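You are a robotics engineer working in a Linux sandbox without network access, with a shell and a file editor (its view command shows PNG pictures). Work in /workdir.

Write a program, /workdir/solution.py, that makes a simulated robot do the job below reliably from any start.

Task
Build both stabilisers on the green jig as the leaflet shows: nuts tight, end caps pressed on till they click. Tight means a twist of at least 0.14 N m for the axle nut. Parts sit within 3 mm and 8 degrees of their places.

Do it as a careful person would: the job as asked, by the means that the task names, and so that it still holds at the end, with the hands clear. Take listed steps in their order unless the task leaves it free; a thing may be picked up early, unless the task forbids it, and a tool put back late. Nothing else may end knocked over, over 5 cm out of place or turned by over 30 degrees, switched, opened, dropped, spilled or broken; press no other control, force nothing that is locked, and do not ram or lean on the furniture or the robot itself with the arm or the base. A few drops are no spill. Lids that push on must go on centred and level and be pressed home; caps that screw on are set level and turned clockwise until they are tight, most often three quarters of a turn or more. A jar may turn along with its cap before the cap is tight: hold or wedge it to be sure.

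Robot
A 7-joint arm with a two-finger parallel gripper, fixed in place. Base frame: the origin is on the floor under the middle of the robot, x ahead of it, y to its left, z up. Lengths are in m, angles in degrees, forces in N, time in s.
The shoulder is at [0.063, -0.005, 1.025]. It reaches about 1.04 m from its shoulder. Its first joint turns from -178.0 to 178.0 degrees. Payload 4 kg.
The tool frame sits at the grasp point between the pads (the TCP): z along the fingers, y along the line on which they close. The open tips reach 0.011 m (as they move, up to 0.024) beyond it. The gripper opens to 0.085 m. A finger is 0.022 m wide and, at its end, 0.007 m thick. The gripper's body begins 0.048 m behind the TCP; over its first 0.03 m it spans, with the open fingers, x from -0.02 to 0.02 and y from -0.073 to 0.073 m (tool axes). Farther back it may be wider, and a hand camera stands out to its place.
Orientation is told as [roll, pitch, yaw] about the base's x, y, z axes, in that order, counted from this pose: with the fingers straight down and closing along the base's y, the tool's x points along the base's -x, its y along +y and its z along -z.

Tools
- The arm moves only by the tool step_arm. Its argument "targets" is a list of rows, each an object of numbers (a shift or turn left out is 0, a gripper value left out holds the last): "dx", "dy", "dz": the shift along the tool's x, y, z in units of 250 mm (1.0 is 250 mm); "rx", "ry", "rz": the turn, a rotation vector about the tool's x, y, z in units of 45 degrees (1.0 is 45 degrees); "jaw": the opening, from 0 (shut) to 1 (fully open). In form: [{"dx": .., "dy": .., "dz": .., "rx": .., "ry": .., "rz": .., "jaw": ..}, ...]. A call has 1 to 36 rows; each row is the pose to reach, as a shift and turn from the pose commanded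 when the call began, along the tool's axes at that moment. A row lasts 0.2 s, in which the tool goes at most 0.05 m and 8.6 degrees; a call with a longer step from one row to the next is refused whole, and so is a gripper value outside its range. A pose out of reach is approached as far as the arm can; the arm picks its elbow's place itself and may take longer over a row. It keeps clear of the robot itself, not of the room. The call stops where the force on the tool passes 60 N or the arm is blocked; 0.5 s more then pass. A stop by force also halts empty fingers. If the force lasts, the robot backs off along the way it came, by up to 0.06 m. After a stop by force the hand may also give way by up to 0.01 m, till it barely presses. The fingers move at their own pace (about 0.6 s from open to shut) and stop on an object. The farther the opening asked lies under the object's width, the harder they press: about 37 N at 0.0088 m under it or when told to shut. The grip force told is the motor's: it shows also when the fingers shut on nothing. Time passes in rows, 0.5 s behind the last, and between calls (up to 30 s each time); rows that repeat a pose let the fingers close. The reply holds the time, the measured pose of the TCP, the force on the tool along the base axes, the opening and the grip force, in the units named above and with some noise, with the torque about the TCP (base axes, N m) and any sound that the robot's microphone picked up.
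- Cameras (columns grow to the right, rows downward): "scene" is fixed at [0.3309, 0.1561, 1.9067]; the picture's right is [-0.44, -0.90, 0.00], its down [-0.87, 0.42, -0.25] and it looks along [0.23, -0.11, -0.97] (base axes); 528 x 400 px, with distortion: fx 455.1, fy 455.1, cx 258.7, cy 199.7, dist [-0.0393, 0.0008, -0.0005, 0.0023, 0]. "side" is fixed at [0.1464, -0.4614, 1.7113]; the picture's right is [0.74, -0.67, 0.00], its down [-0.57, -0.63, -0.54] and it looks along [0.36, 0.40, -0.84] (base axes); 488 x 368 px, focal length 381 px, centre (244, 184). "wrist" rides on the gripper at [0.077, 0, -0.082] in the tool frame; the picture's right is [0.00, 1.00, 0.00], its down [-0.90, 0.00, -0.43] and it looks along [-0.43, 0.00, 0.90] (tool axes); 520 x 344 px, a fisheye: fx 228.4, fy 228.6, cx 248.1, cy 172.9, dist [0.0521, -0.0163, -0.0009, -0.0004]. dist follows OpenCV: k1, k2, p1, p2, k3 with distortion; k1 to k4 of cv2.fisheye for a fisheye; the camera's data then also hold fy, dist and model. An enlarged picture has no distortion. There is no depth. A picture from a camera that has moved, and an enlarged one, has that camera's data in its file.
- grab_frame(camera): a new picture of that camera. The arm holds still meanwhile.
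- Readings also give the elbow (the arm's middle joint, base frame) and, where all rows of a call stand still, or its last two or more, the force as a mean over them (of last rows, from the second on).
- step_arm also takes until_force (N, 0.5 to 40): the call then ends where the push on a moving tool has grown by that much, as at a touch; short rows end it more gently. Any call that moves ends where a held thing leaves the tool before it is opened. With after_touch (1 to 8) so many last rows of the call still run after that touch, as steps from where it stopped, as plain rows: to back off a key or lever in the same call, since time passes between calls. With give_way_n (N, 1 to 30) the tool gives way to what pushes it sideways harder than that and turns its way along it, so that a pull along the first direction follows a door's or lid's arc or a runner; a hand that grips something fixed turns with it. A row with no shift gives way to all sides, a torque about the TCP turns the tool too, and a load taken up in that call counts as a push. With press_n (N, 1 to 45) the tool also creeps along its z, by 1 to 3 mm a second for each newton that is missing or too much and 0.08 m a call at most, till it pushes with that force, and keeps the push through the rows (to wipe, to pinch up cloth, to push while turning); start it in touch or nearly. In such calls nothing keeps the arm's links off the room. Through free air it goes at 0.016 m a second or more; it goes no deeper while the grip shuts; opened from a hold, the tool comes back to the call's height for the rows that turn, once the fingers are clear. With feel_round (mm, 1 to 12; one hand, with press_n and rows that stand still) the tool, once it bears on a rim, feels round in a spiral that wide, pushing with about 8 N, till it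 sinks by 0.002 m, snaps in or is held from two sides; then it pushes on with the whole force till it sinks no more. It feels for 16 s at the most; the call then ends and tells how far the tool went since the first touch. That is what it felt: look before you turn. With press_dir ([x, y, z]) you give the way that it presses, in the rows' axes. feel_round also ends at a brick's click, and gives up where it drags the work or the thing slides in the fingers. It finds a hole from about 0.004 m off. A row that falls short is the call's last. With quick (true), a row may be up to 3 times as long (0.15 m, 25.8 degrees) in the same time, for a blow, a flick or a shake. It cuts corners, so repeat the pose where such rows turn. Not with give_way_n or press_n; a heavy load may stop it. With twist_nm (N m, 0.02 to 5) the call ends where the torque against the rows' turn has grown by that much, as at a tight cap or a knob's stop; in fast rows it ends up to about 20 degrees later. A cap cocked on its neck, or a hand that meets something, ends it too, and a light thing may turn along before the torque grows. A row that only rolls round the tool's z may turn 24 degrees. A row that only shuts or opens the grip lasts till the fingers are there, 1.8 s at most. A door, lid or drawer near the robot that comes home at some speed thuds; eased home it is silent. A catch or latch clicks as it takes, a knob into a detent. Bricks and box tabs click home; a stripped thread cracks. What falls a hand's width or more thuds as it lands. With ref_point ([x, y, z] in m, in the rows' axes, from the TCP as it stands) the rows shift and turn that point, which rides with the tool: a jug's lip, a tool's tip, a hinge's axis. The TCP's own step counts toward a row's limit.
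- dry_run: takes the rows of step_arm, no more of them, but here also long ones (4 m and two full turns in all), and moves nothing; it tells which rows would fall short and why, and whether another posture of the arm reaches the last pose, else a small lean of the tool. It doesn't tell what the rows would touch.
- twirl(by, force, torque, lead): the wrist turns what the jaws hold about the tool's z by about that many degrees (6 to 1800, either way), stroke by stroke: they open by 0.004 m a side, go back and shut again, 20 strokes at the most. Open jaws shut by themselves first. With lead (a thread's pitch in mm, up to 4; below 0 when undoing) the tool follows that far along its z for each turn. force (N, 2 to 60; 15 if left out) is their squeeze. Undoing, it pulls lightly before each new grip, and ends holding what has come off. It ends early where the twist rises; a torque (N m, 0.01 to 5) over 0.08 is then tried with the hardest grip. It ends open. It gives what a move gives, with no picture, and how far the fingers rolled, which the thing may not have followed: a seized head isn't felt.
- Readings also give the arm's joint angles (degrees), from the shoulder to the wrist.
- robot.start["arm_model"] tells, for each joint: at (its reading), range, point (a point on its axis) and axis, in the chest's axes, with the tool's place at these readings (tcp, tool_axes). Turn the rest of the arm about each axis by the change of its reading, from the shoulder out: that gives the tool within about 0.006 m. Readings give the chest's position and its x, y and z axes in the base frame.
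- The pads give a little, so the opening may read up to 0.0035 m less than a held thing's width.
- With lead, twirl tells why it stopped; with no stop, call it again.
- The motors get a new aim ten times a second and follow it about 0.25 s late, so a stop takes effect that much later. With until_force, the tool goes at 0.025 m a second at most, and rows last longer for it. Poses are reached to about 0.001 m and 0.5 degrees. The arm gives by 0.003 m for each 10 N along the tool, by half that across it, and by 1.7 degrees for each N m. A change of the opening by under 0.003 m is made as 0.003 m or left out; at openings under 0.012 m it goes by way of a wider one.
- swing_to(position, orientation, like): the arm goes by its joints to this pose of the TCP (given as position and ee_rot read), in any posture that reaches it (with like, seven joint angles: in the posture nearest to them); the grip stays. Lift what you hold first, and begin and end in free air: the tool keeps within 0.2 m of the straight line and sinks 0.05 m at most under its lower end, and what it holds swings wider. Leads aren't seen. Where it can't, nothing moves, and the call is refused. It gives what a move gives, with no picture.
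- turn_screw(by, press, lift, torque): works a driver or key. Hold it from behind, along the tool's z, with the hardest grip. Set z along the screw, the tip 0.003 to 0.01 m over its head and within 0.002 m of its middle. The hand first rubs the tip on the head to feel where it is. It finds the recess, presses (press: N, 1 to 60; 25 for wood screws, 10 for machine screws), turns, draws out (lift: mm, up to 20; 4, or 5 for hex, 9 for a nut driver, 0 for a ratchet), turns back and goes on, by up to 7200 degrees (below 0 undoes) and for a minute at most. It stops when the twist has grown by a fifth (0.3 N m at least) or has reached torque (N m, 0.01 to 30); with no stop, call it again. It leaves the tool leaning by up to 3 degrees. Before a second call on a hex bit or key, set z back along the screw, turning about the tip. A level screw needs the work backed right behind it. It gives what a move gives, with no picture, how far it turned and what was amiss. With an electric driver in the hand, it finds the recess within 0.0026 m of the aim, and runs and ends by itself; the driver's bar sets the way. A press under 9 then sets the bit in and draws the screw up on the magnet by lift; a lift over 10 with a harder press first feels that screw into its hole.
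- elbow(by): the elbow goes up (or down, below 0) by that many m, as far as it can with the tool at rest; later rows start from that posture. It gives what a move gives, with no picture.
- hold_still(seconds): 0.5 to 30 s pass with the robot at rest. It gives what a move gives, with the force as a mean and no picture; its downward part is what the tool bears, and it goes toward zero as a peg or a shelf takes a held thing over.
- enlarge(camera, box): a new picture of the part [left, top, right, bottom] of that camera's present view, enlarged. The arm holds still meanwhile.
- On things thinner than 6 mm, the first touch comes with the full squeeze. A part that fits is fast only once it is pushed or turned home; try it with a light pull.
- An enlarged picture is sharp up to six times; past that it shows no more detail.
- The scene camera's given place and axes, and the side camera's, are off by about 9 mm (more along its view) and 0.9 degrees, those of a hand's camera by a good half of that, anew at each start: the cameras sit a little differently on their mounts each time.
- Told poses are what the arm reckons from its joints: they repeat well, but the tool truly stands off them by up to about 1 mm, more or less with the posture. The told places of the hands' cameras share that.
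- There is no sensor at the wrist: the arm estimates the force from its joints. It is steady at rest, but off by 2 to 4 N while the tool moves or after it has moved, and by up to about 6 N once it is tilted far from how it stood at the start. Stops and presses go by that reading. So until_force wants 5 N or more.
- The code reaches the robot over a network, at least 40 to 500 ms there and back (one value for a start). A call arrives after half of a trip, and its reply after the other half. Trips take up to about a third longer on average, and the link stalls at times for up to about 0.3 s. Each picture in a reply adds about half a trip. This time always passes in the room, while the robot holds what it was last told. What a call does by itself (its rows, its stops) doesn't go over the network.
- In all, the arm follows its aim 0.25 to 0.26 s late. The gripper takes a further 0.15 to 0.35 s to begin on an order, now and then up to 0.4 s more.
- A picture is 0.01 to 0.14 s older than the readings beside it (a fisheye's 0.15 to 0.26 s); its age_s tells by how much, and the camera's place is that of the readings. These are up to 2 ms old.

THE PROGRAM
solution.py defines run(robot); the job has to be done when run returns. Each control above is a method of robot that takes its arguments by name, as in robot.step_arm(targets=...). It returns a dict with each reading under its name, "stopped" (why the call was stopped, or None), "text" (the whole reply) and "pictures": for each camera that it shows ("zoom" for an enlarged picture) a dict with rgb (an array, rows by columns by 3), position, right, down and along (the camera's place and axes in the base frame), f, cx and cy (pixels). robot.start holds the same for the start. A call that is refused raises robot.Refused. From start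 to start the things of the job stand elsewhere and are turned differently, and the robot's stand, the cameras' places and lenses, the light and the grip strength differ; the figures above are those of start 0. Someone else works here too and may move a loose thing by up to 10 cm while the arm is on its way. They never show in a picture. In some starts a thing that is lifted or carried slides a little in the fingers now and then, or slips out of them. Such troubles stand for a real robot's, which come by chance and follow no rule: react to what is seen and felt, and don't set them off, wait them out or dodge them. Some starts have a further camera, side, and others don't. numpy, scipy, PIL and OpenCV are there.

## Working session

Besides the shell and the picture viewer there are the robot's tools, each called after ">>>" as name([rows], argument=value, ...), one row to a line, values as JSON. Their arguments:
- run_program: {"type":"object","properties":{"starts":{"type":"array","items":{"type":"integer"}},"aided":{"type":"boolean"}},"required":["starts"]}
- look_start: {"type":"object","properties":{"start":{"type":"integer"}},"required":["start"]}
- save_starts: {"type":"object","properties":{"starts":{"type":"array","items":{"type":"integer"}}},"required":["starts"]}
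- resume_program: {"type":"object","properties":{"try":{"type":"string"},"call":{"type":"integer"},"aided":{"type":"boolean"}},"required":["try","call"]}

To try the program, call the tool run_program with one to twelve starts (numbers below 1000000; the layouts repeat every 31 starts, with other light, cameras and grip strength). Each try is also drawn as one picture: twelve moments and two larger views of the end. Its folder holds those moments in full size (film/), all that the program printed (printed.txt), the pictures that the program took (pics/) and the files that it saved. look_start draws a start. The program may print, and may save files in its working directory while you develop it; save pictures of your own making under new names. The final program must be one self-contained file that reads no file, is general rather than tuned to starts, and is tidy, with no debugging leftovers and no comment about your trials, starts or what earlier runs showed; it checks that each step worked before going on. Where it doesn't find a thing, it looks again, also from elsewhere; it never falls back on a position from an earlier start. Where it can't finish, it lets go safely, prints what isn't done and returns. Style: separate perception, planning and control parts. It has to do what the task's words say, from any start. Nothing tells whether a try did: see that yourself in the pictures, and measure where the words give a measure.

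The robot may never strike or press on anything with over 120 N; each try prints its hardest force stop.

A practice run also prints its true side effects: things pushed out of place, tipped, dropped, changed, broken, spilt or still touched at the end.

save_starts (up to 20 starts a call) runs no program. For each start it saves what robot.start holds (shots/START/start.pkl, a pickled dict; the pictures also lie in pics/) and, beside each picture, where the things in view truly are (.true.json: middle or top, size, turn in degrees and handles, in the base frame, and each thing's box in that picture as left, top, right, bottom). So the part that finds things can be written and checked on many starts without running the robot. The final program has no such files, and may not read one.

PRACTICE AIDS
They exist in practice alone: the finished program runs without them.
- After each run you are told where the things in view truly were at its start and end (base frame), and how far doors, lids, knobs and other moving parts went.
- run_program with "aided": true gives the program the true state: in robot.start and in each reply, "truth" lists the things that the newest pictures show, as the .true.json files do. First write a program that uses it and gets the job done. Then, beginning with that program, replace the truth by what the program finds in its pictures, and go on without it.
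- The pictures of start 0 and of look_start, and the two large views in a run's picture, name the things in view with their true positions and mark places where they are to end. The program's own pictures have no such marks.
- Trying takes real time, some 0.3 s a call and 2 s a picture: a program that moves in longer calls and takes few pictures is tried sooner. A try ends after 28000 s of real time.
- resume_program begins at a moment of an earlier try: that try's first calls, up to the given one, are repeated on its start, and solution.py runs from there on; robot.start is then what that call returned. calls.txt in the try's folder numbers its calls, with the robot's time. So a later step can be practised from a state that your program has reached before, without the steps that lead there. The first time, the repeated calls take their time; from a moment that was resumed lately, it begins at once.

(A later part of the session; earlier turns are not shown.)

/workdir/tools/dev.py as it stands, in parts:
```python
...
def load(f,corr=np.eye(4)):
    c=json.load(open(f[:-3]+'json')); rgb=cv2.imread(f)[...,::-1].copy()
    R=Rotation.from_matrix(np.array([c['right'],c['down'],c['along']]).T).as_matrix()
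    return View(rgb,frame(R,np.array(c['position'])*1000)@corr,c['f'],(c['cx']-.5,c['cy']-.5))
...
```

```bash
cd /workdir && cat src/50_plan.py src/60_arm.py
```

```text
# ======================================================================================
# Planning
# ======================================================================================

class Reach:
    """Which poses of the tool the arm takes with ease, elbow up."""
    UPPER_ARM, FOREARM, HAND = 420.0, 314.0, 310.0

    def __init__(self, start):
        joints = np.array(start["arm_model"]["point"])
        self.shoulder = 1000 * (np.array(start["chest position"]) + (*joints[0][:2], joints[1][2]))

    def bearing(self, point):
        return heading(point[:2] - self.shoulder[:2])

    def coordinates(self, pose):
        """The wrist's bearing, distance and height from the shoulder, then the tool's tilt
        (two values) and its roll, which is nought with the camera on the far side."""
        wrist = placed(pose, (0, 0, -self.HAND)) - self.shoulder
        axes = (turn("z", -heading(wrist)) @ pose)[:3, :3]
        tilt = swing(-UP, axes[:, 2])
        return np.r_[heading(wrist), norm(wrist[:2]), wrist[2],
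                     Rotation.from_matrix(tilt).as_rotvec(degrees=True)[:2], heading(tilt.T @ axes[:, 0])]

    def pose_at(self, coordinates):
        bearing, distance, height, tilt_x, tilt_y, roll = coordinates
        return (shift(*self.shoulder) @ turn("z", bearing) @ small_motion([distance, 0, height, tilt_x, tilt_y, 0])
                @ turn("z", roll + 180) @ POINTING_DOWN @ shift(z=self.HAND))

    def strain(self, pose):
        """Nought in the middle of the joints' ranges, a few near their ends, infinite beyond."""
        wrist = placed(pose, (0, 0, -self.HAND)) - self.shoulder
        span = norm(wrist)
        if not 295 < span < 724:
            return np.inf
        elevation, excess = np.arcsin(wrist[2] / span), self.UPPER_ARM ** 2 - self.FOREARM ** 2
        upper_slope = np.degrees(elevation + np.arccos((span ** 2 + excess) / (2 * self.UPPER_ARM * span)))
        fore_slope = np.degrees(elevation - np.arccos((span ** 2 - excess) / (2 * self.FOREARM * span)))
        x, y, z = (turn("y", fore_slope) @ turn("z", -heading(wrist)) @ pose)[:3, :3].T
        hinge = np.array([0, -z[2], z[1]])
        twist, bend, roll = heading(hinge[1:]), np.degrees(np.arccos(z[0])), heading((-hinge @ y, hinge @ x))
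        shares = np.array([twist / 100, (bend - 62) / 50, roll / 150, max(upper_slope - 60, 0) / 22,
                           max(span - 660, 0) / 64])
        return (shares ** 4).sum() * 3 + shares[2] ** 2 if np.abs(shares).max() < 1 else np.inf


class Terrain:
    """A height map of the bench and all that stands on it, in 1 mm cells round the jig."""
    CORNER, SIZE = np.array([-850, -550]), np.array([1700, 1000])

    def __init__(self, jig, points):
        self._to_cells = shift(*-self.CORNER, jig[2, 3]) @ inverse(jig)
        heights = np.full(self.SIZE, jig[2, 3] - PLATE_HEIGHT, np.float32)
        np.maximum.at(heights, self._cells(points), points[:, 2].astype(np.float32))
        self._maps = {0: cv2.morphologyEx(heights, cv2.MORPH_CLOSE, np.ones((3, 3), np.uint8))}

    def _cells(self, points):
        return tuple(np.clip(np.round(placed(self._to_cells, points)[:, :2]).astype(int), 0, self.SIZE - 1).T)

    def heights(self, points, margin):
        """The greatest height within margin of each point; the least, if margin is negative."""
        if margin not in self._maps:
            spread = cv2.dilate if margin > 0 else cv2.erode
            self._maps[margin] = spread(self._maps[0], np.ones((2 * abs(margin) + 1,) * 2, np.uint8))
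        return self._maps[margin][self._cells(points)]

    def gap(self, points, margin):
        """How far the points could sink before one comes within margin beside something."""
        return (points[:, 2] - self.heights(points, margin)).min()


@dataclass
class Grasp:
    kind: Kind
    tool: np.ndarray  # the tool's pose
    part: np.ndarray  # the part's pose in the tool's frame
    width: float  # the part's width between the pads
    opening: float  # the jaws' opening on the way in
    least: float  # the narrowest opening at which they can still be holding the part

    @property
    def closing(self):
        """The opening to ask of the jaws. A hard squeeze would shoot a slipping cap out over its dome."""
        return self.least - 1.5 if self.kind is CAP else 0.0

    @property
    def lean(self):
        """The lean that the hand has when the part stands upright."""
        return heading(-self.part[[2, 0], 2])

    @property
    def is_across(self):
        """Whether the jaws close across the part's axis."""
        return abs(self.part[1, 2]) < 0.2

    def allows_fitting(self, tolerance=2.0):
        least, most = self.kind.leans
        return self.is_across and least - tolerance < self.lean < most + tolerance


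def leaning(yaw, lean):
    """The tool pointing down with its camera towards yaw; a positive lean lowers the camera."""
    return turn("z", yaw + 180) @ POINTING_DOWN @ turn("y", -lean)


def cheapest(options, surcharge, limit=np.inf):
    """Of (cost, option) pairs, the best once surcharge(option) = (cost, result) is added."""
    best = None
    for cost, option in sorted(options, key=first):
        if cost >= limit:
            break
        extra, result = surcharge(option)
        if cost + extra < limit:
            limit, best = cost + extra, result
    return limit, best


class Planner:
    """Chooses viewpoints, grasps, places and routes."""
    LIFT = 110.0  # the rise that has to be within reach above every grasp
    HEADROOM = 105.0  # long routes stay this far above the bench, for things that are not known
    CLUTTER_HEIGHT = 40.0
    LEANS = (-62.0, 37.0)  # how far the hand can lean close to the bench

    def __init__(self, reach, scene):
        self.reach, self.scene = reach, scene
        self.bumps = []  # poses that the tool could not get to, because it touched something

    def viewpoint(self, mount, point, distance, roll=0.0, lean=-20.0):
        """A tool pose from which the camera sees the point, as near to roll and lean as can be."""
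        options = []
        for extra_roll, extra_lean in itertools.product(range(-90, 91, 15), range(-45, 31, 5)):
            axes = leaning(self.reach.bearing(point) + roll + extra_roll, lean + extra_lean)
            pose = shift(*(point - placed(axes @ mount @ turn("x", 8), (0, 0, distance)))) @ axes
            options.append((abs(extra_roll) / 5 + abs(extra_lean) / 2, pose))
        terrain = self.scene.terrain()

        def check(tool):
            free = self.hand_gap(terrain, tool, FULL_OPENING, FULL_OPENING, margin=8) > 10
            return self.reach.strain(tool) if free else np.inf, tool

        return cheapest(options, check)[1]

    def route(self, start, last_joint, goal, opening, load):
        """Poses on the way from start to goal, as low as the hand and its load can safely go."""
        a, b = self.reach.coordinates(start), self.reach.coordinates(goal)
        a[5] = last_joint + wrapped(a[5] - last_joint)
        count = int(max(norm(goal[:3, 3] - start[:3, 3]) / 15, np.abs(b - a)[3:].max() / 5)) + 2
        poses = [self.reach.pose_at(coordinates) for coordinates in np.linspace(a, b, count)]
        if self.scene.jig is None:
            return poses
        terrain = self.scene.terrain()
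        width = int(round(opening / 5) * 5)
        body = np.vstack([finger_shape(width, width).hull[::3], hand_shape(width).hull, load])
        floor = self.scene.bench + self.HEADROOM * min(norm((goal - start)[:2, 3]) / 100, 1)
        heights = []
        for pose in poses:
            points = placed(pose, body)
            gap = min(terrain.gap(points, 18) - 25, points[:, 2].min() - floor)
            heights.append(pose[2, 3] - min(gap, 0))
        heights = np.minimum(np.maximum.accumulate(heights), np.maximum.accumulate(heights[::-1])[::-1])
        return [raised(pose, height - pose[2, 3]) for pose, height in zip(poses, heights)] + [goal]

    @staticmethod
    def hand_gap(terrain, tool, width, opening, margin=1):
        """How far the hand could sink from this pose without touching anything."""
        width, opening = int(round(width)), int(round(opening))
        return min(terrain.gap(placed(tool, finger_shape(width, opening).hull), margin),
                   terrain.gap(placed(tool, hand_shape(opening).hull), margin + 5) - 4)

    def _crowding(self, terrain, tool, width, opening):
        """Infinite where the hand would touch something, else a charge for near things."""
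        for margin, charge in ((1, np.inf), (3, 6.0), (8, 2.0)):
            if self.hand_gap(terrain, tool, width, opening, margin) < 0.6:
                return charge
        return 0.0

    @staticmethod
    def _pad_places(kind, lean):
        """Where the middle of the part's grip line may lie on the pads, from the middle of their
        ends. Each place is charged for how poorly the pads would cover that line, and for how far
        they would stand out below the part."""
        half = np.subtract(*kind.grip) / 2
        line = placed(inverse(leaning(90, lean)), along((0, *-half), (0, *half), 0.5))
        deepest = max(np.abs(line[:, 2]).max(), 5)
        places = []
        for across, bite in itertools.product((0, -3, 3, -6, 6, -8, 8, -14, 14), np.arange(deepest, -3, -1)):
            cover = np.clip((bite - line[:, 2]) / 3, 0, 1) * np.clip(10 - np.abs(line[:, 0] + across), 0, 1)
            lowest = placed(leaning(90, lean), [(-across - 11, 0, bite), (-across + 11, 0, bite)])[:, 2].min()
            below = max(-lowest - np.mean(kind.grip, axis=0)[1], 0) * (not kind.leans[0] <= lean <= kind.leans[1])
            if cover.mean() > 0.15 and (kind is not WHEEL or lowest > half[1] - 0.5):
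                places.append((20 * (1 - cover.mean()) + abs(across) / 2 + below, (across, bite)))
        return places

    def _effort(self, tool):
        """A charge for how awkward it is to grasp with the finger tips at this pose."""
        tilt, skew = angle_between(tool[:3, 2], -UP), abs(90 - angle_between(tool[:3, 1], UP))
        if tilt > 66 or skew > 14:
            return np.inf
        return self._strain(tool @ shift(z=-15)) + tilt / 4 + skew / 2

    def _strain(self, tool):
        return max(self.reach.strain(tool), self.reach.strain(raised(tool, self.LIFT)))

    def _surplus(self, lean):
        """How much more this lean is than the hand can undo when it sets the part down."""
        return lean - np.clip(lean, *self.LEANS)

    def _stagings(self, kind, lean):
        """How often a part held with this lean has to be set down before it can be fitted."""
        if kind.leans[0] <= lean <= kind.leans[1]:
            return 0
        return 1 + np.searchsorted([kind.steadiness, 105], abs(self._surplus(lean)))

    def _side_grips(self, kind, pose):
        """The ways to take the part across its axis: (cost, (part, attitude, widths, pad places))."""
        upright = tilt_of(pose) < 30
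        widths = kind.width, 2 * kind.shape.high[1] if kind is NUT and not upright else kind.width
        if kind is BRACKET:
            yaws = [90]
        elif kind is NUT and upright:
            yaws = range(30, 360, 60)
        else:
            yaws = heading(pose[2, :2]) + np.arange(0, 360, 15 if upright else 10)
        for lean in range(-45, kind.leans[1] + 1, 5) if kind in (WHEEL, BRACKET) else range(-180, 180, 5):
            detour = 60 * self._stagings(kind, lean) + min(abs(self._surplus(lean)), 20) + abs(lean) / 4
            places = self._pad_places(kind, lean)
            for yaw in yaws:
                attitude = pose @ shift(0, *np.mean(kind.grip, axis=0)) @ leaning(yaw, lean)
                yield detour + self._effort(attitude), (pose, attitude, widths, places)

    def _rough_grips(self, part):
        """The ways to take a lying part by its ends or askew, which only serves to get it out of a corner."""
        kind, axis = part.kind, heading(part.pose[:3, 2])
        points = placed(part.pose, kind.shape.hull)
        places = [(abs(across) + 3 * (5 - bite), (across, bite))
                  for across in (0, -4, 4) for bite in np.arange(5, 2 - kind.width / 2, -1)]
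        yaws = [yaw for yaw in range(0, 360, 10) if abs(wrapped(yaw, 90)) <= 20]
        for yaw, lean, skew in itertools.product(yaws, range(-50, 31, 5), range(-12, 13, 3)):
            attitude = shift(*part.middle) @ leaning(axis + yaw, lean) @ turn("x", skew)
            widths = min(kind.width, kind.height), np.ptp(points @ attitude[:3, 1])
            cost = 2 * abs(wrapped(yaw, 90)) + self._effort(attitude)
            deep = [(charge, place) for charge, place in places if place[1] >= 2 or yaw % 180 == 90]
            yield cost, (part.pose, attitude, widths, deep)

    def grasp(self, part):
        """The best grasp of a loose part, or None."""
        kind, scene = part.kind, self.scene
        terrain = scene.terrain(part)
        clutter = Terrain(scene.jig, scene.clutter + (self.CLUTTER_HEIGHT - PLATE_HEIGHT) * UP)

        def risk(tool, opening):
            points = placed(tool, finger_shape(int(opening), int(opening)).hull[::3])
            nearness = sum(max(1 - norm((tool - bump) * (30, 30, 30, 1)) / 12, 0) for bump in self.bumps)
            return 40 * np.sqrt(np.mean(points[:, 2] < clutter.heights(points, 8))) + 30 * nearness

        def settle(grip):
            pose, attitude, (least, width), places = grip

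            def check(choice):
                (across, bite), spare = choice
                tool = attitude @ shift(-across, 0, bite - tip_reach(width))
                grasp = Grasp(kind, tool, inverse(tool) @ pose, width, width + spare, least - 3)
                charge = self._crowding(terrain, tool, width, grasp.opening)
                return charge + risk(tool, grasp.opening) if charge < np.inf else charge, grasp

            if self.hand_gap(terrain, attitude @ shift(z=-tip_reach(width)), width, width + 8) < -40:
                return np.inf, None
            return cheapest([(cost + (16 - spare) / 2, (place, spare)) for cost, place in places for spare in (16, 8)],
                            check)

        grips = list(self._side_grips(kind, part.pose))
        if kind.reversible:
            grips += self._side_grips(kind, part.pose @ shift(z=kind.height) @ turn("x", 180))
        grasp = cheapest(grips, settle)[1]
        if grasp is None and kind.is_small and abs(tilt_of(part.pose) - 90) < 10:
            grasp = cheapest(self._rough_grips(part), settle)[1]
        return grasp

    def delivery(self, grasp, seat):
        """The tool's best pose with the part on its seat, or None."""
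        terrain = self.scene.terrain()

        def check(tool):
            shortfall = -self.hand_gap(terrain, tool, grasp.width + 5, grasp.width + 12)
            return self._strain(tool) + max(shortfall, 0), tool

        yaws = range(0, 360, grasp.kind.period or 10)
        return cheapest([(0, seat @ turn("z", yaw) @ inverse(grasp.part)) for yaw in yaws], check)[1]

    def _free_spots(self, terrain, room):
        """Some level places with this much room round them, the nearest to the jig first."""
        around = room * np.array(list(itertools.product((-1, 0, 1), (-1, 0, 1), (0,))))
        spots = [(*spot[:2], top) for spot, top in zip(self.scene.spots, terrain.heights(self.scene.spots, room))
                 if top - terrain.heights(spot + around, 0).min() < 1]
        return sorted(spots, key=lambda spot: norm(placed(inverse(self.scene.jig), spot)))[::len(spots) // 40 + 1]

    def _set_down_as(self, grasp, attitude):
        """Like set_down, for the tool in this attitude turned about the vertical."""
        kind, terrain, middle = grasp.kind, self.scene.terrain(), grasp.kind.shape.middle
        points = placed(attitude @ grasp.part, kind.shape.hull)
        foot = np.r_[placed(attitude @ grasp.part, middle)[:2], points[:, 2].min()]
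        spots = self._free_spots(terrain, int(norm((points - foot)[:, :2], axis=1).max()) + 12)
        tools = [shift(*spot) @ turn("z", yaw) @ shift(*-foot) @ attitude for spot in spots for yaw in range(0, 360, 20)]
        options = [(self._strain(tool) + norm((tool - self.scene.jig)[:2, 3]) / 60, tool) for tool in tools]

        def check(tool):
            fall = max(1 - self.hand_gap(terrain, tool, grasp.width, grasp.width + 14, margin=4), 0)
            return fall if fall < 12 else np.inf, (tool, fall)

        for _ in range(25):
            tool, fall = cheapest(options, check)[1] or (None, 0)
            if tool is None:
                break
            pose = tool @ grasp.part
            lying = tilt_of(pose) > 60
            axis = unit(pose[:3, 2] * (1, 1, 0)) if lying else UP
            part = Part(kind, frame(swing(pose[:3, 2], axis) @ pose[:3, :3], placed(pose, middle)) @ shift(*-middle))
            again = self.grasp(part)
            if again and again.is_across and self._stagings(kind, round(again.lean)) <= lying:
                return raised(tool, fall), part
            options = [(cost, other) for cost, other in options
                       if angle_between(other[:3, 1], tool[:3, 1]) > 25 or norm((other - tool)[:3, 3]) > 80]
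        return None

    def set_down(self, grasp):
        """The tool's pose for leaving the part on a free spot, upright if the hand can lean that
        far and else on its side, and the part as it will then lie; or None."""
        kind, upright = grasp.kind, inverse(grasp.part)
        attitudes = []
        if grasp.is_across and abs(self._surplus(grasp.lean)) <= kind.steadiness:
            attitudes += [upright @ turn("y", tip) for tip in
                          (self._surplus(grasp.lean), np.clip(grasp.lean, -kind.steadiness, kind.steadiness))]
        if kind not in (WHEEL, BRACKET):
            attitudes.append(min((leaning(0, lean) for lean in np.arange(*self.LEANS, 3)),
                                 key=lambda tool: abs(tilt_of(tool @ grasp.part) - 90) + 20 * tool[2, 2]))
        return next(filter(None, (self._set_down_as(grasp, attitude) for attitude in attitudes)), None)

# ======================================================================================
# Control: the arm and its camera
# ======================================================================================

class Arm:
    """Moves the tool and keeps its latest readings."""

    def __init__(self, robot):
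        self.robot = robot
        self.clicks = 0
        self._read(robot.start)
        self.aim = self.pose

    def _read(self, reply):
        self.pose = frame(Rotation.from_euler("xyz", reply["ee_rot"], degrees=True).as_matrix(),
                          1000 * np.array(reply["position"])) @ POINTING_DOWN
        self.opening = 1000 * reply["grip_width"]
        self.squeeze = reply["finger_force"]
        self.force = np.array(reply["wrist_force"])
        self.joints = np.array(reply["joint angles"])
        self.stopped = reply["stopped"] or ""
        self.clicks += any(line.startswith("heard") and "snap" in line for line in reply["text"].splitlines())
        self.settled = False

    def _send(self, poses, opening=None, touching=False, **options):
        """One row for each pose. Tells whether the arm went all the way. Rows count from the pose
        last commanded, which is not told: the aim stands for it and is corrected in free air."""
        for start in range(0, len(poses), 36):
            rows = []
            for pose in poses[start:start + 36]:
                values = motion_values(inverse(self.aim) @ pose) / [250, 250, 250, 45, 45, 45]
                rows.append(dict(zip(("dx", "dy", "dz", "rx", "ry", "rz"), values.tolist())))
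                if opening is not None:
                    rows[-1]["jaw"] = float(np.clip(opening / FULL_OPENING, 0, 1))
            self._read(self.robot.step_arm(targets=rows, **options))
            error = motion_values(inverse(pose) @ self.pose)
            trust = 1 if self.stopped else 0 if touching else 1 if norm(error) > 1.3 else 0.5
            self.aim = pose @ small_motion(trust * error)
            if self.stopped or norm(error) > 8:
                return False
        return True

    def _call(self, control, **arguments):
        """Use one of the robot's controls that chooses by itself where the tool ends."""
        self._read(control(**arguments))
        self.aim = self.pose

    def follow(self, path, step=40.0, turn_step=8.0, rest=0, **options):
        """Go through the poses of the path in rows no longer than step and turn_step."""
        path = [self.aim, *path]
        legs = [motion_values(inverse(a) @ b) for a, b in zip(path, path[1:])]
        marks = np.cumsum([0] + [max(norm(leg[:3]) / step, norm(leg[3:]) / turn_step, 1e-6) for leg in legs])
        poses = []
        for mark in np.linspace(0, marks[-1], int(np.ceil(marks[-1])) + 1)[1:]:
            leg = min(np.searchsorted(marks, mark), len(legs)) - 1
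            poses.append(path[leg] @ small_motion(legs[leg] * (mark - marks[leg]) / (marks[leg + 1] - marks[leg])))
        return self._send(poses + poses[-1:] * rest, **options)

    def move(self, goal, **options):
        return self.follow([goal], **options)

    def rise(self, height, **options):
        return self.move(raised(self.aim, height), **options)

    def ease(self, goal, **options):
        """Go to the goal slowly, and stop at a touch. The joints' friction can pass for one, so a
        stop well short of the goal counts only if it comes again."""
        for _ in range(2):
            if self.move(goal, until_force=8, **options):
                return True
            if not self.stopped or norm((goal - self.pose)[:3, 3]) < 4 or norm(self.force) > 7:
                break
        return False

    def set_jaws(self, opening):
        self._send([self.aim], opening, touching=True)

    def wiggle(self, pivot, radii, twist):
        """Go twice round, spiralling from one radius to the other and twisting to and fro about the pivot."""
        start = self.aim
        self._send([shift(*pivot) @ shift(radius * np.cos(phase), radius * np.sin(phase))
                    @ turn("z", twist * np.sin(1.5 * phase)) @ shift(*-pivot) @ start
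                    for phase, radius in np.linspace((0, radii[0]), (4 * np.pi, radii[1]), 24)] + [start] * 2,
                   touching=True)

    def press(self, force):
        self._call(self.robot.step_arm, targets=[{"dz": 0.0}] * 12, press_n=force)

    def twirl(self, angle, torque):
        """Screw on what is between the jaws. Tells whether the twist rose to this torque."""
        self._call(self.robot.twirl, by=angle, lead=THREAD_LEAD, torque=torque)
        return "torque asked for" in self.stopped

    def raise_elbow(self):
        self._call(self.robot.elbow, by=0.3)

    def swing_to(self, pose, like):
        angles = Rotation.from_matrix((pose @ inverse(POINTING_DOWN))[:3, :3]).as_euler("xyz", degrees=True)
        self._call(self.robot.swing_to, position=(pose[:3, 3] / 1000).tolist(), orientation=angles.tolist(),
                   like=[float(angle) for angle in like])

    def settle(self):
        if not self.settled:
            self._read(self.robot.hold_still(seconds=0.5))
            self.settled = True


class Camera:
    """The hand camera. Its given place is off by a correction that has to be measured."""

    def __init__(self, robot, arm):
        self.robot, self.arm = robot, arm
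        self.lens = robot.start["pictures"]["wrist"]
        self.given_mount = inverse(arm.pose) @ self._given_pose(self.lens)
        self.correction = np.eye(4)
        self.gains = np.ones(3, np.float32)
        self.pictures = 0

    @staticmethod
    def _given_pose(picture):
        axes = np.array([picture["right"], picture["down"], picture["along"]]).T
        return frame(Rotation.from_matrix(axes).as_matrix(), 1000 * np.array(picture["position"]))

    @property
    def mount(self):
        return self.given_mount @ self.correction

    def _box(self, point, radius):
        """The part of the fisheye picture that holds a ball of this radius round the point."""
        local = placed(inverse(self.arm.pose @ self.mount), point)
        half = max(radius * norm(local) / local[2] ** 2, 0.29)
        corners = local[:2] / local[2] + half * np.array([(-1, -1), (1, -1), (1, 1), (-1, 1)])
        angle = np.arctan(norm(corners, axis=1, keepdims=True))
        bent = angle * np.polyval([*self.lens["dist"][::-1], 1], angle ** 2)
        pixels = (self.lens["cx"], self.lens["cy"]) + self.lens["f"] * bent * unit(corners)
        pixels = np.sort(np.clip(pixels, 0, self.lens["rgb"].shape[1::-1]), axis=0)
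        return [int(round(value)) for value in (*pixels[1], *pixels[2])]

    def look(self, point, radius):
        self.arm.settle()
        picture = self.robot.enlarge(camera="wrist", box=self._box(point, radius))["pictures"]["zoom"]
        given = self._given_pose(picture)
        self.pictures += 1
        if self.pictures <= 10:
            change = motion_values(inverse(self.arm.pose @ self.given_mount) @ given)
            self.given_mount = self.given_mount @ small_motion(change / self.pictures)
        tool, opening = given @ inverse(self.given_mount), int(round(self.arm.opening))
        return View(np.asarray(picture["rgb"]) * self.gains, given @ self.correction, picture["f"],
                    (picture["cx"] - 0.5, picture["cy"] - 0.5), tool, [(finger_shape(opening, opening), tool)])
```

```bash
cd /workdir && cat build.sh exp/devhead.py tools/sum.sh tools/wig.py tools/lg.sh; ls exp tools
```

```text
#!/bin/sh
cd /workdir; cat src/*.py "$@" > solution.py; python -m py_compile solution.py

import pickle as _pk, time as _time, sys as _sys, re as _re, traceback as _tb
_LOG=open('log.txt','w'); _T0=_time.time(); _VF=open('views.pkl','wb'); _EF=open('events.pkl','wb')
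np.set_printoptions(precision=1,suppress=True,linewidth=200)
class _S: t=0; n=0; call=0; cell=None
def log(*a): print(f'[{_time.time()-_T0:.0f} t{_S.t:.0f} c{_S.call} v{_S.n-1}]',*[f'{x:.2f}' if isinstance(x,(float,np.floating)) else x for x in a],file=_LOG,flush=True)
def _ev(**k): _pk.dump(k,_EF); _EF.flush()
def _snap(sc): return dict(jig=sc.jig,boards=[(1 if s is board_shape(1) else -1,p) for s,p in sc.boards],spots=sc.spots,clutter=np.float32(sc.clutter),loose=[(p.kind.name,p.pose) for p in sc.loose],fitted=[(p.kind.name,p.pose) for p in sc.fitted],stations=[(s.name,s.socket,s.tip) for s in sc.stations])
def _j(p): return placed(inverse(_S.cell.scene.jig),p)
def _rel(a,b): return np.r_[b[:3,3]-a[:3,3],motion_values(b@inverse(a))[3:]]
def _wrap(owner,name,after,before=None):
    f=owner[name] if isinstance(owner,dict) else getattr(owner,name)
    def _w(*a,**k):
        b=before(*a,**k) if before else None
        r=f(*a,**k)
        if after: after(r,b,*a,**k)
        return r
    owner.__setitem__(name,_w) if isinstance(owner,dict) else setattr(owner,name,_w)
def _a(v,b,self,*a):
    f=_sys._getframe(2)
    while f.f_code.co_name in('look','<lambda>','_w','look_at'): f=f.f_back
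    v.n=_S.n; _S.n+=1; _S.call+=1; c=_S.cell
    _pk.dump(dict(pose=v.pose,tool=v.tool,focal=v.focal,centre=v.centre,tag=f.f_code.co_name,args=a,opening=self.arm.opening,joints=self.arm.joints,corr=self.correction,mount=self.given_mount,gains=self.gains,call=_S.call,scene=_snap(c.scene)),_VF); _VF.flush()
_wrap(Camera,'look',_a)
def _a(r,b,self,reply):
    _S.t=reply['t']; _S.call+=hasattr(self,'aim')
    x=' | '.join(l for l in reply['text'].split('\n') if not l.startswith(('t:','position','ee_rot','elbow','chest','joint','wrist_force','moment','grip_width','finger_force','mean force','pictures')))
    if x and hasattr(self,'aim'): log('   said:',x[:260],self.force,'op',self.opening)
_wrap(Arm,'_read',_a)
_wrap(Cell,'__init__',None,lambda self,r: setattr(_S,'cell',self))
_wrap(Cell,'unwind',lambda r,b,s: log('unwind',b,s.arm.joints),lambda s:s.arm.joints)
_wrap(Arm,'raise_elbow',lambda r,b,s: log('elbow',b,s.joints),lambda s:s.joints)
_wrap(Arm,'wiggle',lambda r,b,s,p,ra,tw: log('   wiggle',ra,tw,'dz',s.pose[2,3]-b,s.force),lambda s,*a:s.pose[2,3])
G=globals()
_wrap(G,'calibrate',lambda r,b,s: log('cal',len(s),motion_values(r[0]),r[2]))
def _pp(p): return f"{p.kind.name} {p.score:.2f}"+(f"/t{tilt_of(p.pose):.0f}" if tilt_of(p.pose)>3 else '')+f"@{','.join(str(int(x)) for x in _j(p.middle)[:2])}"
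_wrap(G,'find_parts',lambda r,b,v,*a: log('found',len(v),'views',len(r),' '.join(map(_pp,r))))
def _a(r,b,views,part,*a): log(' pinpoint',_pp(r),'z',_j(r.pose[:3,3])[2],r.middle-part.middle); _ev(what='pinpoint',views=[v.n for v in views],kind=r.kind.name,guess=part.pose,pose=r.pose,score=r.score)
_wrap(G,'pinpoint',_a)
def _a(r,b,view,kind,e,*a): views=[view]; T=inverse(views[0].tool); log(' held',kind.name,r.score,_rel(T@e,T@r.pose)); _ev(what='held',views=[v.n for v in views],kind=kind.name,guess=e,pose=r.pose,score=r.score)
_wrap(G,'find_held',_a)
def _a(r,b,view,kind,e,*a): log(' onbolt',kind.name,r.score,_rel(e,r.pose)); _ev(what='onbolt',views=[view.n],kind=kind.name,guess=e,pose=r.pose,score=r.score)
_wrap(G,'find_on_bolt',_a)
_wrap(G,'turned_to_head',lambda r,b,v,p,*a: log('  head',heading((inverse(p)@r)[:3,0])))
def _a(r,b,views,shape,pose,*a,**k):
    if shape in (BOLT_TIP,SOCKET) and _S.cell.scene.stations:
        n='tip' if shape is BOLT_TIP else 'socket'; log('  '+n,r[0],min(((r[1]-s.socket)[:2,3] for s in _S.cell.scene.stations),key=norm)); _ev(what=n,views=[v.n for v in views],kind=n,guess=pose,pose=r[1],score=r[0])
_wrap(G,'refine',_a)
_wrap(Handler,'pick',lambda r,b,s,p: log(' picked lean',s.held.lean,s.held.part[:3,3],'op',s.arm.opening,s.arm.squeeze,s.arm.joints))
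_wrap(Handler,'set_down',lambda r,b,s: log(' set down',_pp(s.scene.loose[-1])))
_wrap(Handler,'let_go',None,lambda s,o,*a: s.held and log('  let go at',_j((s.arm.pose@s.held.part)[:3,3]),'tilt',tilt_of(s.arm.pose@s.held.part),s.arm.force))
_wrap(Builder,'enter',lambda r,b,s,t,*a: log('  enter',r,(s.arm.pose@s.held.part-t@s.held.part)[:3,3],s.arm.force))
_wrap(Arm,'twirl',lambda r,b,s,a,t: log('  twirled',a,t,r))
_wrap(Builder,'fit',None,lambda s,k,h,st: log('FIT',k.name,st.name))
Mishap.__init__=lambda s,m: log('MISHAP',m)
GiveUp.__init__=lambda s,m: log('GIVEUP',m)
_run=run
def run(robot):
    try: _run(robot)
    except BaseException: log('CRASH',_tb.format_exc()); raise
    log('END')
#!/bin/bash
# sum.sh NNN : one block per start with mishaps
for d in /workdir/runs/$1_*; do r=$(basename $d); s=${r#*start}; echo "== $r L$((s%31)) grip $(grep -m1 -o 'picked.* op [0-9.]* [0-9.]*' $d/log.txt | awk '{print $NF}') wiggles $(grep -c wiggle $d/log.txt) snaps $(grep -c snap $d/log.txt) stagings $(grep -c 'set down' $d/log.txt) $(tail -1 $d/log.txt)"; grep -h "MISHAP\|GIVEUP\|CRASH\|crack" $d/log.txt | sed -E 's/^\[[0-9]+ t[0-9]+ /[/; s/MISHAP the //; s/ out of the fingers//' | head -${2:-14} | tr '\n' ';'; echo; grep -h -i "refus\|Error" $d/printed.txt | head -3; done
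import glob,re,sys,collections
for f in sorted(glob.glob(f'/workdir/runs/{sys.argv[1]}_*/log.txt')):
    out=[];n=0;k='';i=0;st=[];ph=''
    for l in open(f):
        if 'FIT' in l: k=l.split()[-2]; ph='pick'
        if 'picked' in l: ph='carry'
        if ' held ' in l: i=0
        if 'wiggle' in l: n+=1
        if 'let go' in l: ph='after'
        if 'set down' in l: ph='pick'
        if ' enter ' in l:
            i+=1; ph='in'
            if n or 'False' in l: out.append(f"{k}{i}:{n}{'' if 'True' in l else 'F'}")
            n=0
        if 'said' in l and not (ph=='after' and k in('nut','cap')): st.append(f"{k}/{ph}/{re.search(r' (c\d+)',l)[1]}/"+('force' if 'force on the tool changed' in l else l.split('said:')[1][1:22]))
    print(f.split('/')[-2][-7:],' '.join(out),'||',' '.join(st[:9]))
#!/bin/sh
sed -E 's/^\[[0-9]+ /[/; s/the force on the tool changed by as much as was asked/FORCE/; s/stopped in row/stop/' /workdir/runs/$1/log.txt | tr -s ' ' | cut -c1-${2:-200}
exp:
devhead.py
e1.py
e2.py
e3.py
e4.py
e5.py
lib0.py
m1.py
m2.py
mlib.py
r1.py
s1.py
short.py
state.py

tools:
det.py
det.sh
dev.py
ed.py
ev.py
lg.sh
mkstate.py
mont.py
show.py
sum.sh
surv.py
truth.py
wig.py
```

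```bash
cd /workdir && cat tools/dev.py; ls runs/018_start50 | head -20; cat runs/018_start50/printed.txt | head; python - <<'E'
import json,glob
f=sorted(glob.glob('shots/3/pics/*.true.json'))
print(f)
d=json.load(open(f[0]))
for x in (d if isinstance(d,list) else d.get('things',d)): print(x)
E
```

```text
import glob,json,os,pickle,sys
for f in sorted(glob.glob('/workdir/src/*.py')):
    exec(compile(open(f).read(),f,'exec'))
np.set_printoptions(precision=2,suppress=True,linewidth=170)
def load(f,corr=np.eye(4)):
    c=json.load(open(f[:-3]+'json')); rgb=cv2.imread(f)[...,::-1].copy()
    R=Rotation.from_matrix(np.array([c['right'],c['down'],c['along']]).T).as_matrix()
    return View(rgb,frame(R,np.array(c['position'])*1000)@corr,c['f'],(c['cx']-.5,c['cy']-.5))
def overlay(view,items,k=1,text=None,screened=True):
    im=cv2.resize(np.clip(view.rgb[...,::-1],0,255).astype(np.uint8),None,fx=k,fy=k,interpolation=cv2.INTER_CUBIC)
    for shape,pose in items:
        o=Outline(view,shape,pose,screened)
        if len(o.points)==0: continue
        px,_=o.drawn(pose); _,_,off,cl=o.measure(pose,3)
        for p,a,c in zip(px,off,cl):
            q=np.round((p+.5)*k-.5).astype(int)
            cv2.circle(im,(int(q[0]),int(q[1])),1 if k>=3.5 else 0,(0,255,0) if abs(a)<1.8 and c>.4 else (255,0,255),-1)
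    if text: cv2.putText(im,text,(3,14),0,.45,(0,255,255),1)
    return im
def sheet(ims,out,cols=4):
    h=max(i.shape[0] for i in ims);w=max(i.shape[1] for i in ims)
    M=np.zeros((h*((len(ims)+cols-1)//cols),w*min(cols,len(ims)),3),np.uint8)
    for k,i in enumerate(ims): M[k//cols*h:k//cols*h+i.shape[0],k%cols*w:k%cols*w+i.shape[1]]=i
    cv2.imwrite(out,M)
def stream(f):
    out=[]
    with open(f,'rb') as h:
        while True:
            try: x=pickle.load(h)
            except Exception: return out
            out+=x if isinstance(x,list) else [x]
KINDS={k.name:k for k,_ in STEPS}
class loadrun:
    def __init__(s,run):
        s.run=run; s.D=stream(f'/workdir/runs/{run}/views.pkl'); s.F=sorted(glob.glob(f'/workdir/runs/{run}/pics/*zoom.png'),key=lambda f:int(f.split('/')[-1].split('_')[0])); s.C={}; s.F=s.F[max(len(s.F)-len(s.D),0):]
    def __len__(s): return min(len(s.D),len(s.F))
    def __iter__(s): return (s[i] for i in range(len(s)))
    def __getitem__(s,i):
        if i not in s.C:
            d,f=s.D[i],s.F[i]; o=int(round(d.get('opening',85)))
            v=View(cv2.imread(f)[...,::-1]*np.float32(d.get('gains',1)),d['pose'],d['focal'],d['centre'],d['tool'],[(finger_shape(o,o),d['tool'])]); v.d=d; v.tag=d['tag']; v.file=f; v.n=i; s.C[i]=v
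        return s.C[i]
    def events(s): return stream(f'/workdir/runs/{s.run}/events.pkl')
    def scene(s,i): return mkscene(s.D[i]['scene'])
def mkscene(d):
    sc=Scene(); sc.jig=d['jig']; sc.boards=[(board_shape(k),p) for k,p in d['boards']]; sc.spots=d['spots']; sc.clutter=d.get('clutter',np.zeros((0,3)))
    sc.loose=[Part(KINDS[n],p) for n,p in d['loose']]; sc.fitted=[Part(KINDS[n],p) for n,p in d['fitted']]; sc.stations=[Station(*x) for x in d['stations']]
    return sc
def reach_of(start): return Reach(pickle.load(open(f'/workdir/shots/{start}/start.pkl','rb')))
def truth_pose(t):
    return shift(*(1000*np.array(t['centre'])))@turn('z',t['yaw'])
def calib006(run):
    V=loadrun(run); T=pickle.load(open(f'/workdir/runs/{run}/truth.pkl','rb'))
    j=[t for t in T if 'jig' in t['name']][0]
    J=shift(1000*j['centre'][0],1000*j['centre'][1],762)@turn('z',j['yaw'])
    D=[]
    for i,v in enumerate([v for v in V if v.tag=='cal']):
        m,P=slide(v,SOCKET,J@shift(*SOCKETS[i%2],7.5),15,.7); q,P=refine([v],SOCKET,P,[5,5,5,1,1,5])
        o=Outline(v,SOCKET,P); px,n,off,cl=o.measure(P,3); k=(cl>.5)&(abs(off)<1.5)
        D.append((v,v.pose.copy(),o.points[k],px[k],n[k],i%2))
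    def res(x):
        out=[]
        for v,p0,pts,px,n,i in D:
            v.pose=p0@small_motion(x[:6]); P=J@shift(*x[6:9])@turn('z',x[9])@shift(x[10]*(2*i-1),-48,7.5)
            out.append(((v.project(placed(P,pts))-px)*n).sum(1)*v.pixel_size(P[:3,3])); v.pose=p0
        return np.concatenate(out)
    o=least_squares(res,np.r_[np.zeros(10),72])
    print(run,o.x,np.sqrt(np.mean(o.fun**2)))
    for v in V: v.pose=v.pose@small_motion(o.x[:6])
    return V,T,J@shift(*o.x[6:9])@turn('z',o.x[9])
from scipy.spatial import cKDTree
def fitdims(make,x0,cases,slack=[3,3,3,2,2,5],iters=4,reach=6):
    x=np.array(x0,float); poses=[c[1] for c in cases]
    for it in range(iters):
        S=make(*x); obs=[]
        for i,(vs,_) in enumerate(cases):
            q,poses[i]=refine(vs,S,poses[i],slack)
            for v in vs:
                o=Outline(v,S,poses[i]); px,n,off,cl=o.measure(poses[i],reach if it<iters-2 else 3); obs.append((v,i,px[cl>.5]))
        def res(y):
            S=make(*y[:len(x)]); out=[]
            for v,i,px in obs:
                P=shift(*y[len(x)+3*i:len(x)+3*i+3])@poses[i]
                d,n=Outline(v,S,P,False).drawn(P); k=cKDTree(d).query(px)[1]
                out.append(np.abs(((px-d[k])*n[k]).sum(1)))
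            return np.r_[np.concatenate(out),(y[:len(x)]-x0)*.3]
        y0=np.r_[x,np.zeros(3*len(cases))]
        def jac(y):
            r=res(y); return np.array([np.clip((res(y+.01*e)-r)/.01,-20,20) for e in np.eye(len(y))]).T
        o=least_squares(res,y0,jac,loss='soft_l1',f_scale=.7,max_nfev=5); x=o.x[:len(x)]
        poses=[shift(*o.x[len(x)+3*i:len(x)+3*i+3])@p for i,p in enumerate(poses)]
    return x,poses
def run006(s):
    C=pickle.load(open('/workdir/tmp/cal006.pkl','rb'))[s]; V=loadrun(f'006_start{s}')
    for v,d in zip(V,C[0]): v.pose=d['pose']
    return V,pickle.load(open(f'/workdir/runs/006_start{s}/truth.pkl','rb')),C[1]
S11=(31,32,33,36,37,38,41,44,45,46,49)
def run011(s):
    r=f'011_start{s}'; L=lambda n:pickle.load(open(f'/workdir/runs/{r}/{n}.pkl','rb'))
    return [v for v in loadrun(r) if v.tag=='survey'],L('truth'),L('jig')
def balanced(V,J):
    ring=np.array([(x+14*np.cos(a),y+14*np.sin(a),7.5) for x,y in SOCKETS for a in np.arange(0,6.2,.2)]); c=[]
    for v in V:
        px=v.project(placed(J,ring)); px=px[v.shows(px)]
        if len(px) and v.tag.startswith('survey'): c.append(v.colours(px[None])[0])
    g=115/np.median(np.vstack(c),0); out=[]
    for v in V:
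        w=View((v.rgb*g).astype(np.float32),v.pose,v.focal,v.centre); w.tool,w.d,w.tag,w.file=v.tool,v.d,v.tag,v.file
        o=int(round(v.d.get('opening',85))); w.screens=[(finger_shape(o,o),w.tool)]; out.append(w)
    return out
def run011(s):
    r=f'011_start{s}'; L=lambda n:pickle.load(open(f'/workdir/runs/{r}/{n}.pkl','rb'))
    return [v for v in balanced(loadrun(r),L('jig')) if v.tag=='survey'],L('truth'),L('jig')
def mosaic(V,J,items=(),z=-10,k=1.4,labels=()):
    xs,ys=np.meshgrid(np.arange(-640,640,1/k),np.arange(140,-300,-1/k)); P=placed(J,np.dstack([xs,ys,np.full(xs.shape,z)]))
    M=np.zeros(xs.shape+(3,),np.uint8); best=np.full(xs.shape,1e9)
    for v in V:
        px=v.project(P).astype(np.float32); d=np.abs(px-260).max(-1); im=cv2.remap(overlay(v,items),px[...,0],px[...,1],cv2.INTER_LINEAR)
        m=(d<best)&(d<259); M[m]=im[m]; best[m]=d[m]
    for t,p in labels:
        q=placed(inverse(J),p); cv2.putText(M,t,(int((q[0]+640)*k)-20,int((140-q[1])*k)-18),0,.42,(0,255,255),1)
    return M
import time,collections
ALL=collections.Counter([k for k,_ in STEPS]*2)
def scene011(s):
    V,T,J=run011(s); sc=Scene(); sc.jig=J; sc.boards=list(zip([board_shape(-1),board_shape(1)],pickle.load(open('/workdir/tmp/boards.pkl','rb'))[s])); sc.sockets=[J@shift(x,y) for x,y in SOCKETS]
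    return V,T,sc
def shrunk(v,k):
    if k>=1: return v
    w=View(cv2.resize(v.rgb.astype(np.float32),None,fx=k,fy=k,interpolation=cv2.INTER_AREA),v.pose,v.focal*k,(v.centre+.5)*k-.5,v.tool,v.screens); w.n=v.n; w.d=v.d; return w
calls.txt
events.pkl
film
film.png
log.txt
pics
printed.txt
solution.py
views.pkl
Trying again: the wheel slipped out of the fingers.
Both stabilisers are built.
['shots/3/pics/000_scene.true.json', 'shots/3/pics/000_side.true.json', 'shots/3/pics/000_wrist.true.json']
{'name': 'stabiliser jig', 'centre': [0.456, 0.484, 0.818], 'size': [0.28, 0.2, 0.156], 'yaw': -45.0, 'tilt': 0, 'foot_top_z': [0.74, 0.896], 'box': [202, 144, 343, 248]}
{'name': 'axle bolt', 'centre': [0.067, 0.644, 0.796], 'size': [0.023, 0.023, 0.089], 'yaw': 57.0, 'tilt': 0, 'foot_top_z': [0.752, 0.841], 'box': [137, 155, 146, 188]}
{'name': 'brass bush', 'centre': [0.115, 0.66, 0.771], 'size': [0.014, 0.013, 0.038], 'yaw': -46.0, 'tilt': 0, 'foot_top_z': [0.752, 0.79], 'box': [157, 172, 163, 187]}
{'name': 'stabiliser wheel', 'centre': [-0.024, 0.697, 0.77], 'size': [0.115, 0.115, 0.037], 'yaw': -118.0, 'tilt': 0, 'foot_top_z': [0.752, 0.789], 'box': [99, 166, 139, 185]}
{'name': 'wide washer', 'centre': [0.188, 0.658, 0.762], 'size': [0.024, 0.024, 0.002], 'yaw': -46.0, 'tilt': 0, 'foot_top_z': [0.761, 0.763]}
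{'name': 'wide washer', 'centre': [0.152, 0.623, 0.762], 'size': [0.024, 0.024, 0.002], 'yaw': -46.0, 'tilt': 0, 'foot_top_z': [0.761, 0.763], 'box': [162, 185, 172, 189]}
{'name': 'spacer', 'centre': [0.198, 0.605, 0.758], 'size': [0.019, 0.019, 0.012], 'yaw': 54.0, 'tilt': 0, 'foot_top_z': [0.752, 0.764], 'box': [177, 189, 185, 195]}
{'name': 'cranked bracket', 'centre': [0.225, 0.561, 0.796], 'size': [0.03, 0.166, 0.064], 'yaw': -46.0, 'tilt': 0, 'foot_top_z': [0.764, 0.828], 'box': [150, 164, 216, 201]}
{'name': 'axle bolt', 'centre': [0.755, 0.03, 0.784], 'size': [0.023, 0.023, 0.089], 'yaw': -66.0, 'tilt': 0, 'foot_top_z': [0.74, 0.829], 'box': [406, 290, 425, 356]}
{'name': 'brass bush', 'centre': [0.627, 0.171, 0.771], 'size': [0.014, 0.013, 0.038], 'yaw': -43.0, 'tilt': 0, 'foot_top_z': [0.752, 0.79], 'box': [325, 263, 335, 288]}
{'name': 'stabiliser wheel', 'centre': [0.636, 0.054, 0.77], 'size': [0.115, 0.115, 0.037], 'yaw': 41.0, 'tilt': 0, 'foot_top_z': [0.752, 0.789], 'box': [285, 290, 369, 346]}
{'name': 'wide washer', 'centre': [0.624, 0.243, 0.762], 'size': [0.024, 0.024, 0.002], 'yaw': -43.0, 'tilt': 0, 'foot_top_z': [0.761, 0.763], 'box': [325, 258, 339, 266]}
{'name': 'wide washer', 'centre': [0.59, 0.207, 0.762], 'size': [0.024, 0.024, 0.002], 'yaw': -43.0, 'tilt': 0, 'foot_top_z': [0.761, 0.763], 'box': [302, 265, 317, 273]}
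{'name': 'spacer', 'centre': [0.452, 0.164, 0.746], 'size': [0.019, 0.019, 0.012], 'yaw': 12.0, 'tilt': 0, 'foot_top_z': [0.74, 0.752], 'box': [218, 275, 229, 287]}
{'name': 'cranked bracket', 'centre': [0.527, 0.278, 0.796], 'size': [0.03, 0.166, 0.064], 'yaw': -43.0, 'tilt': 0, 'foot_top_z': [0.764, 0.828], 'box': [238, 206, 322, 262]}
{'name': 'axle nut', 'centre': [0.135, 0.468, 0.745], 'size': [0.017, 0.02, 0.01], 'yaw': -4.0, 'tilt': 0, 'foot_top_z': [0.74, 0.75], 'box': [130, 208, 138, 215]}
```

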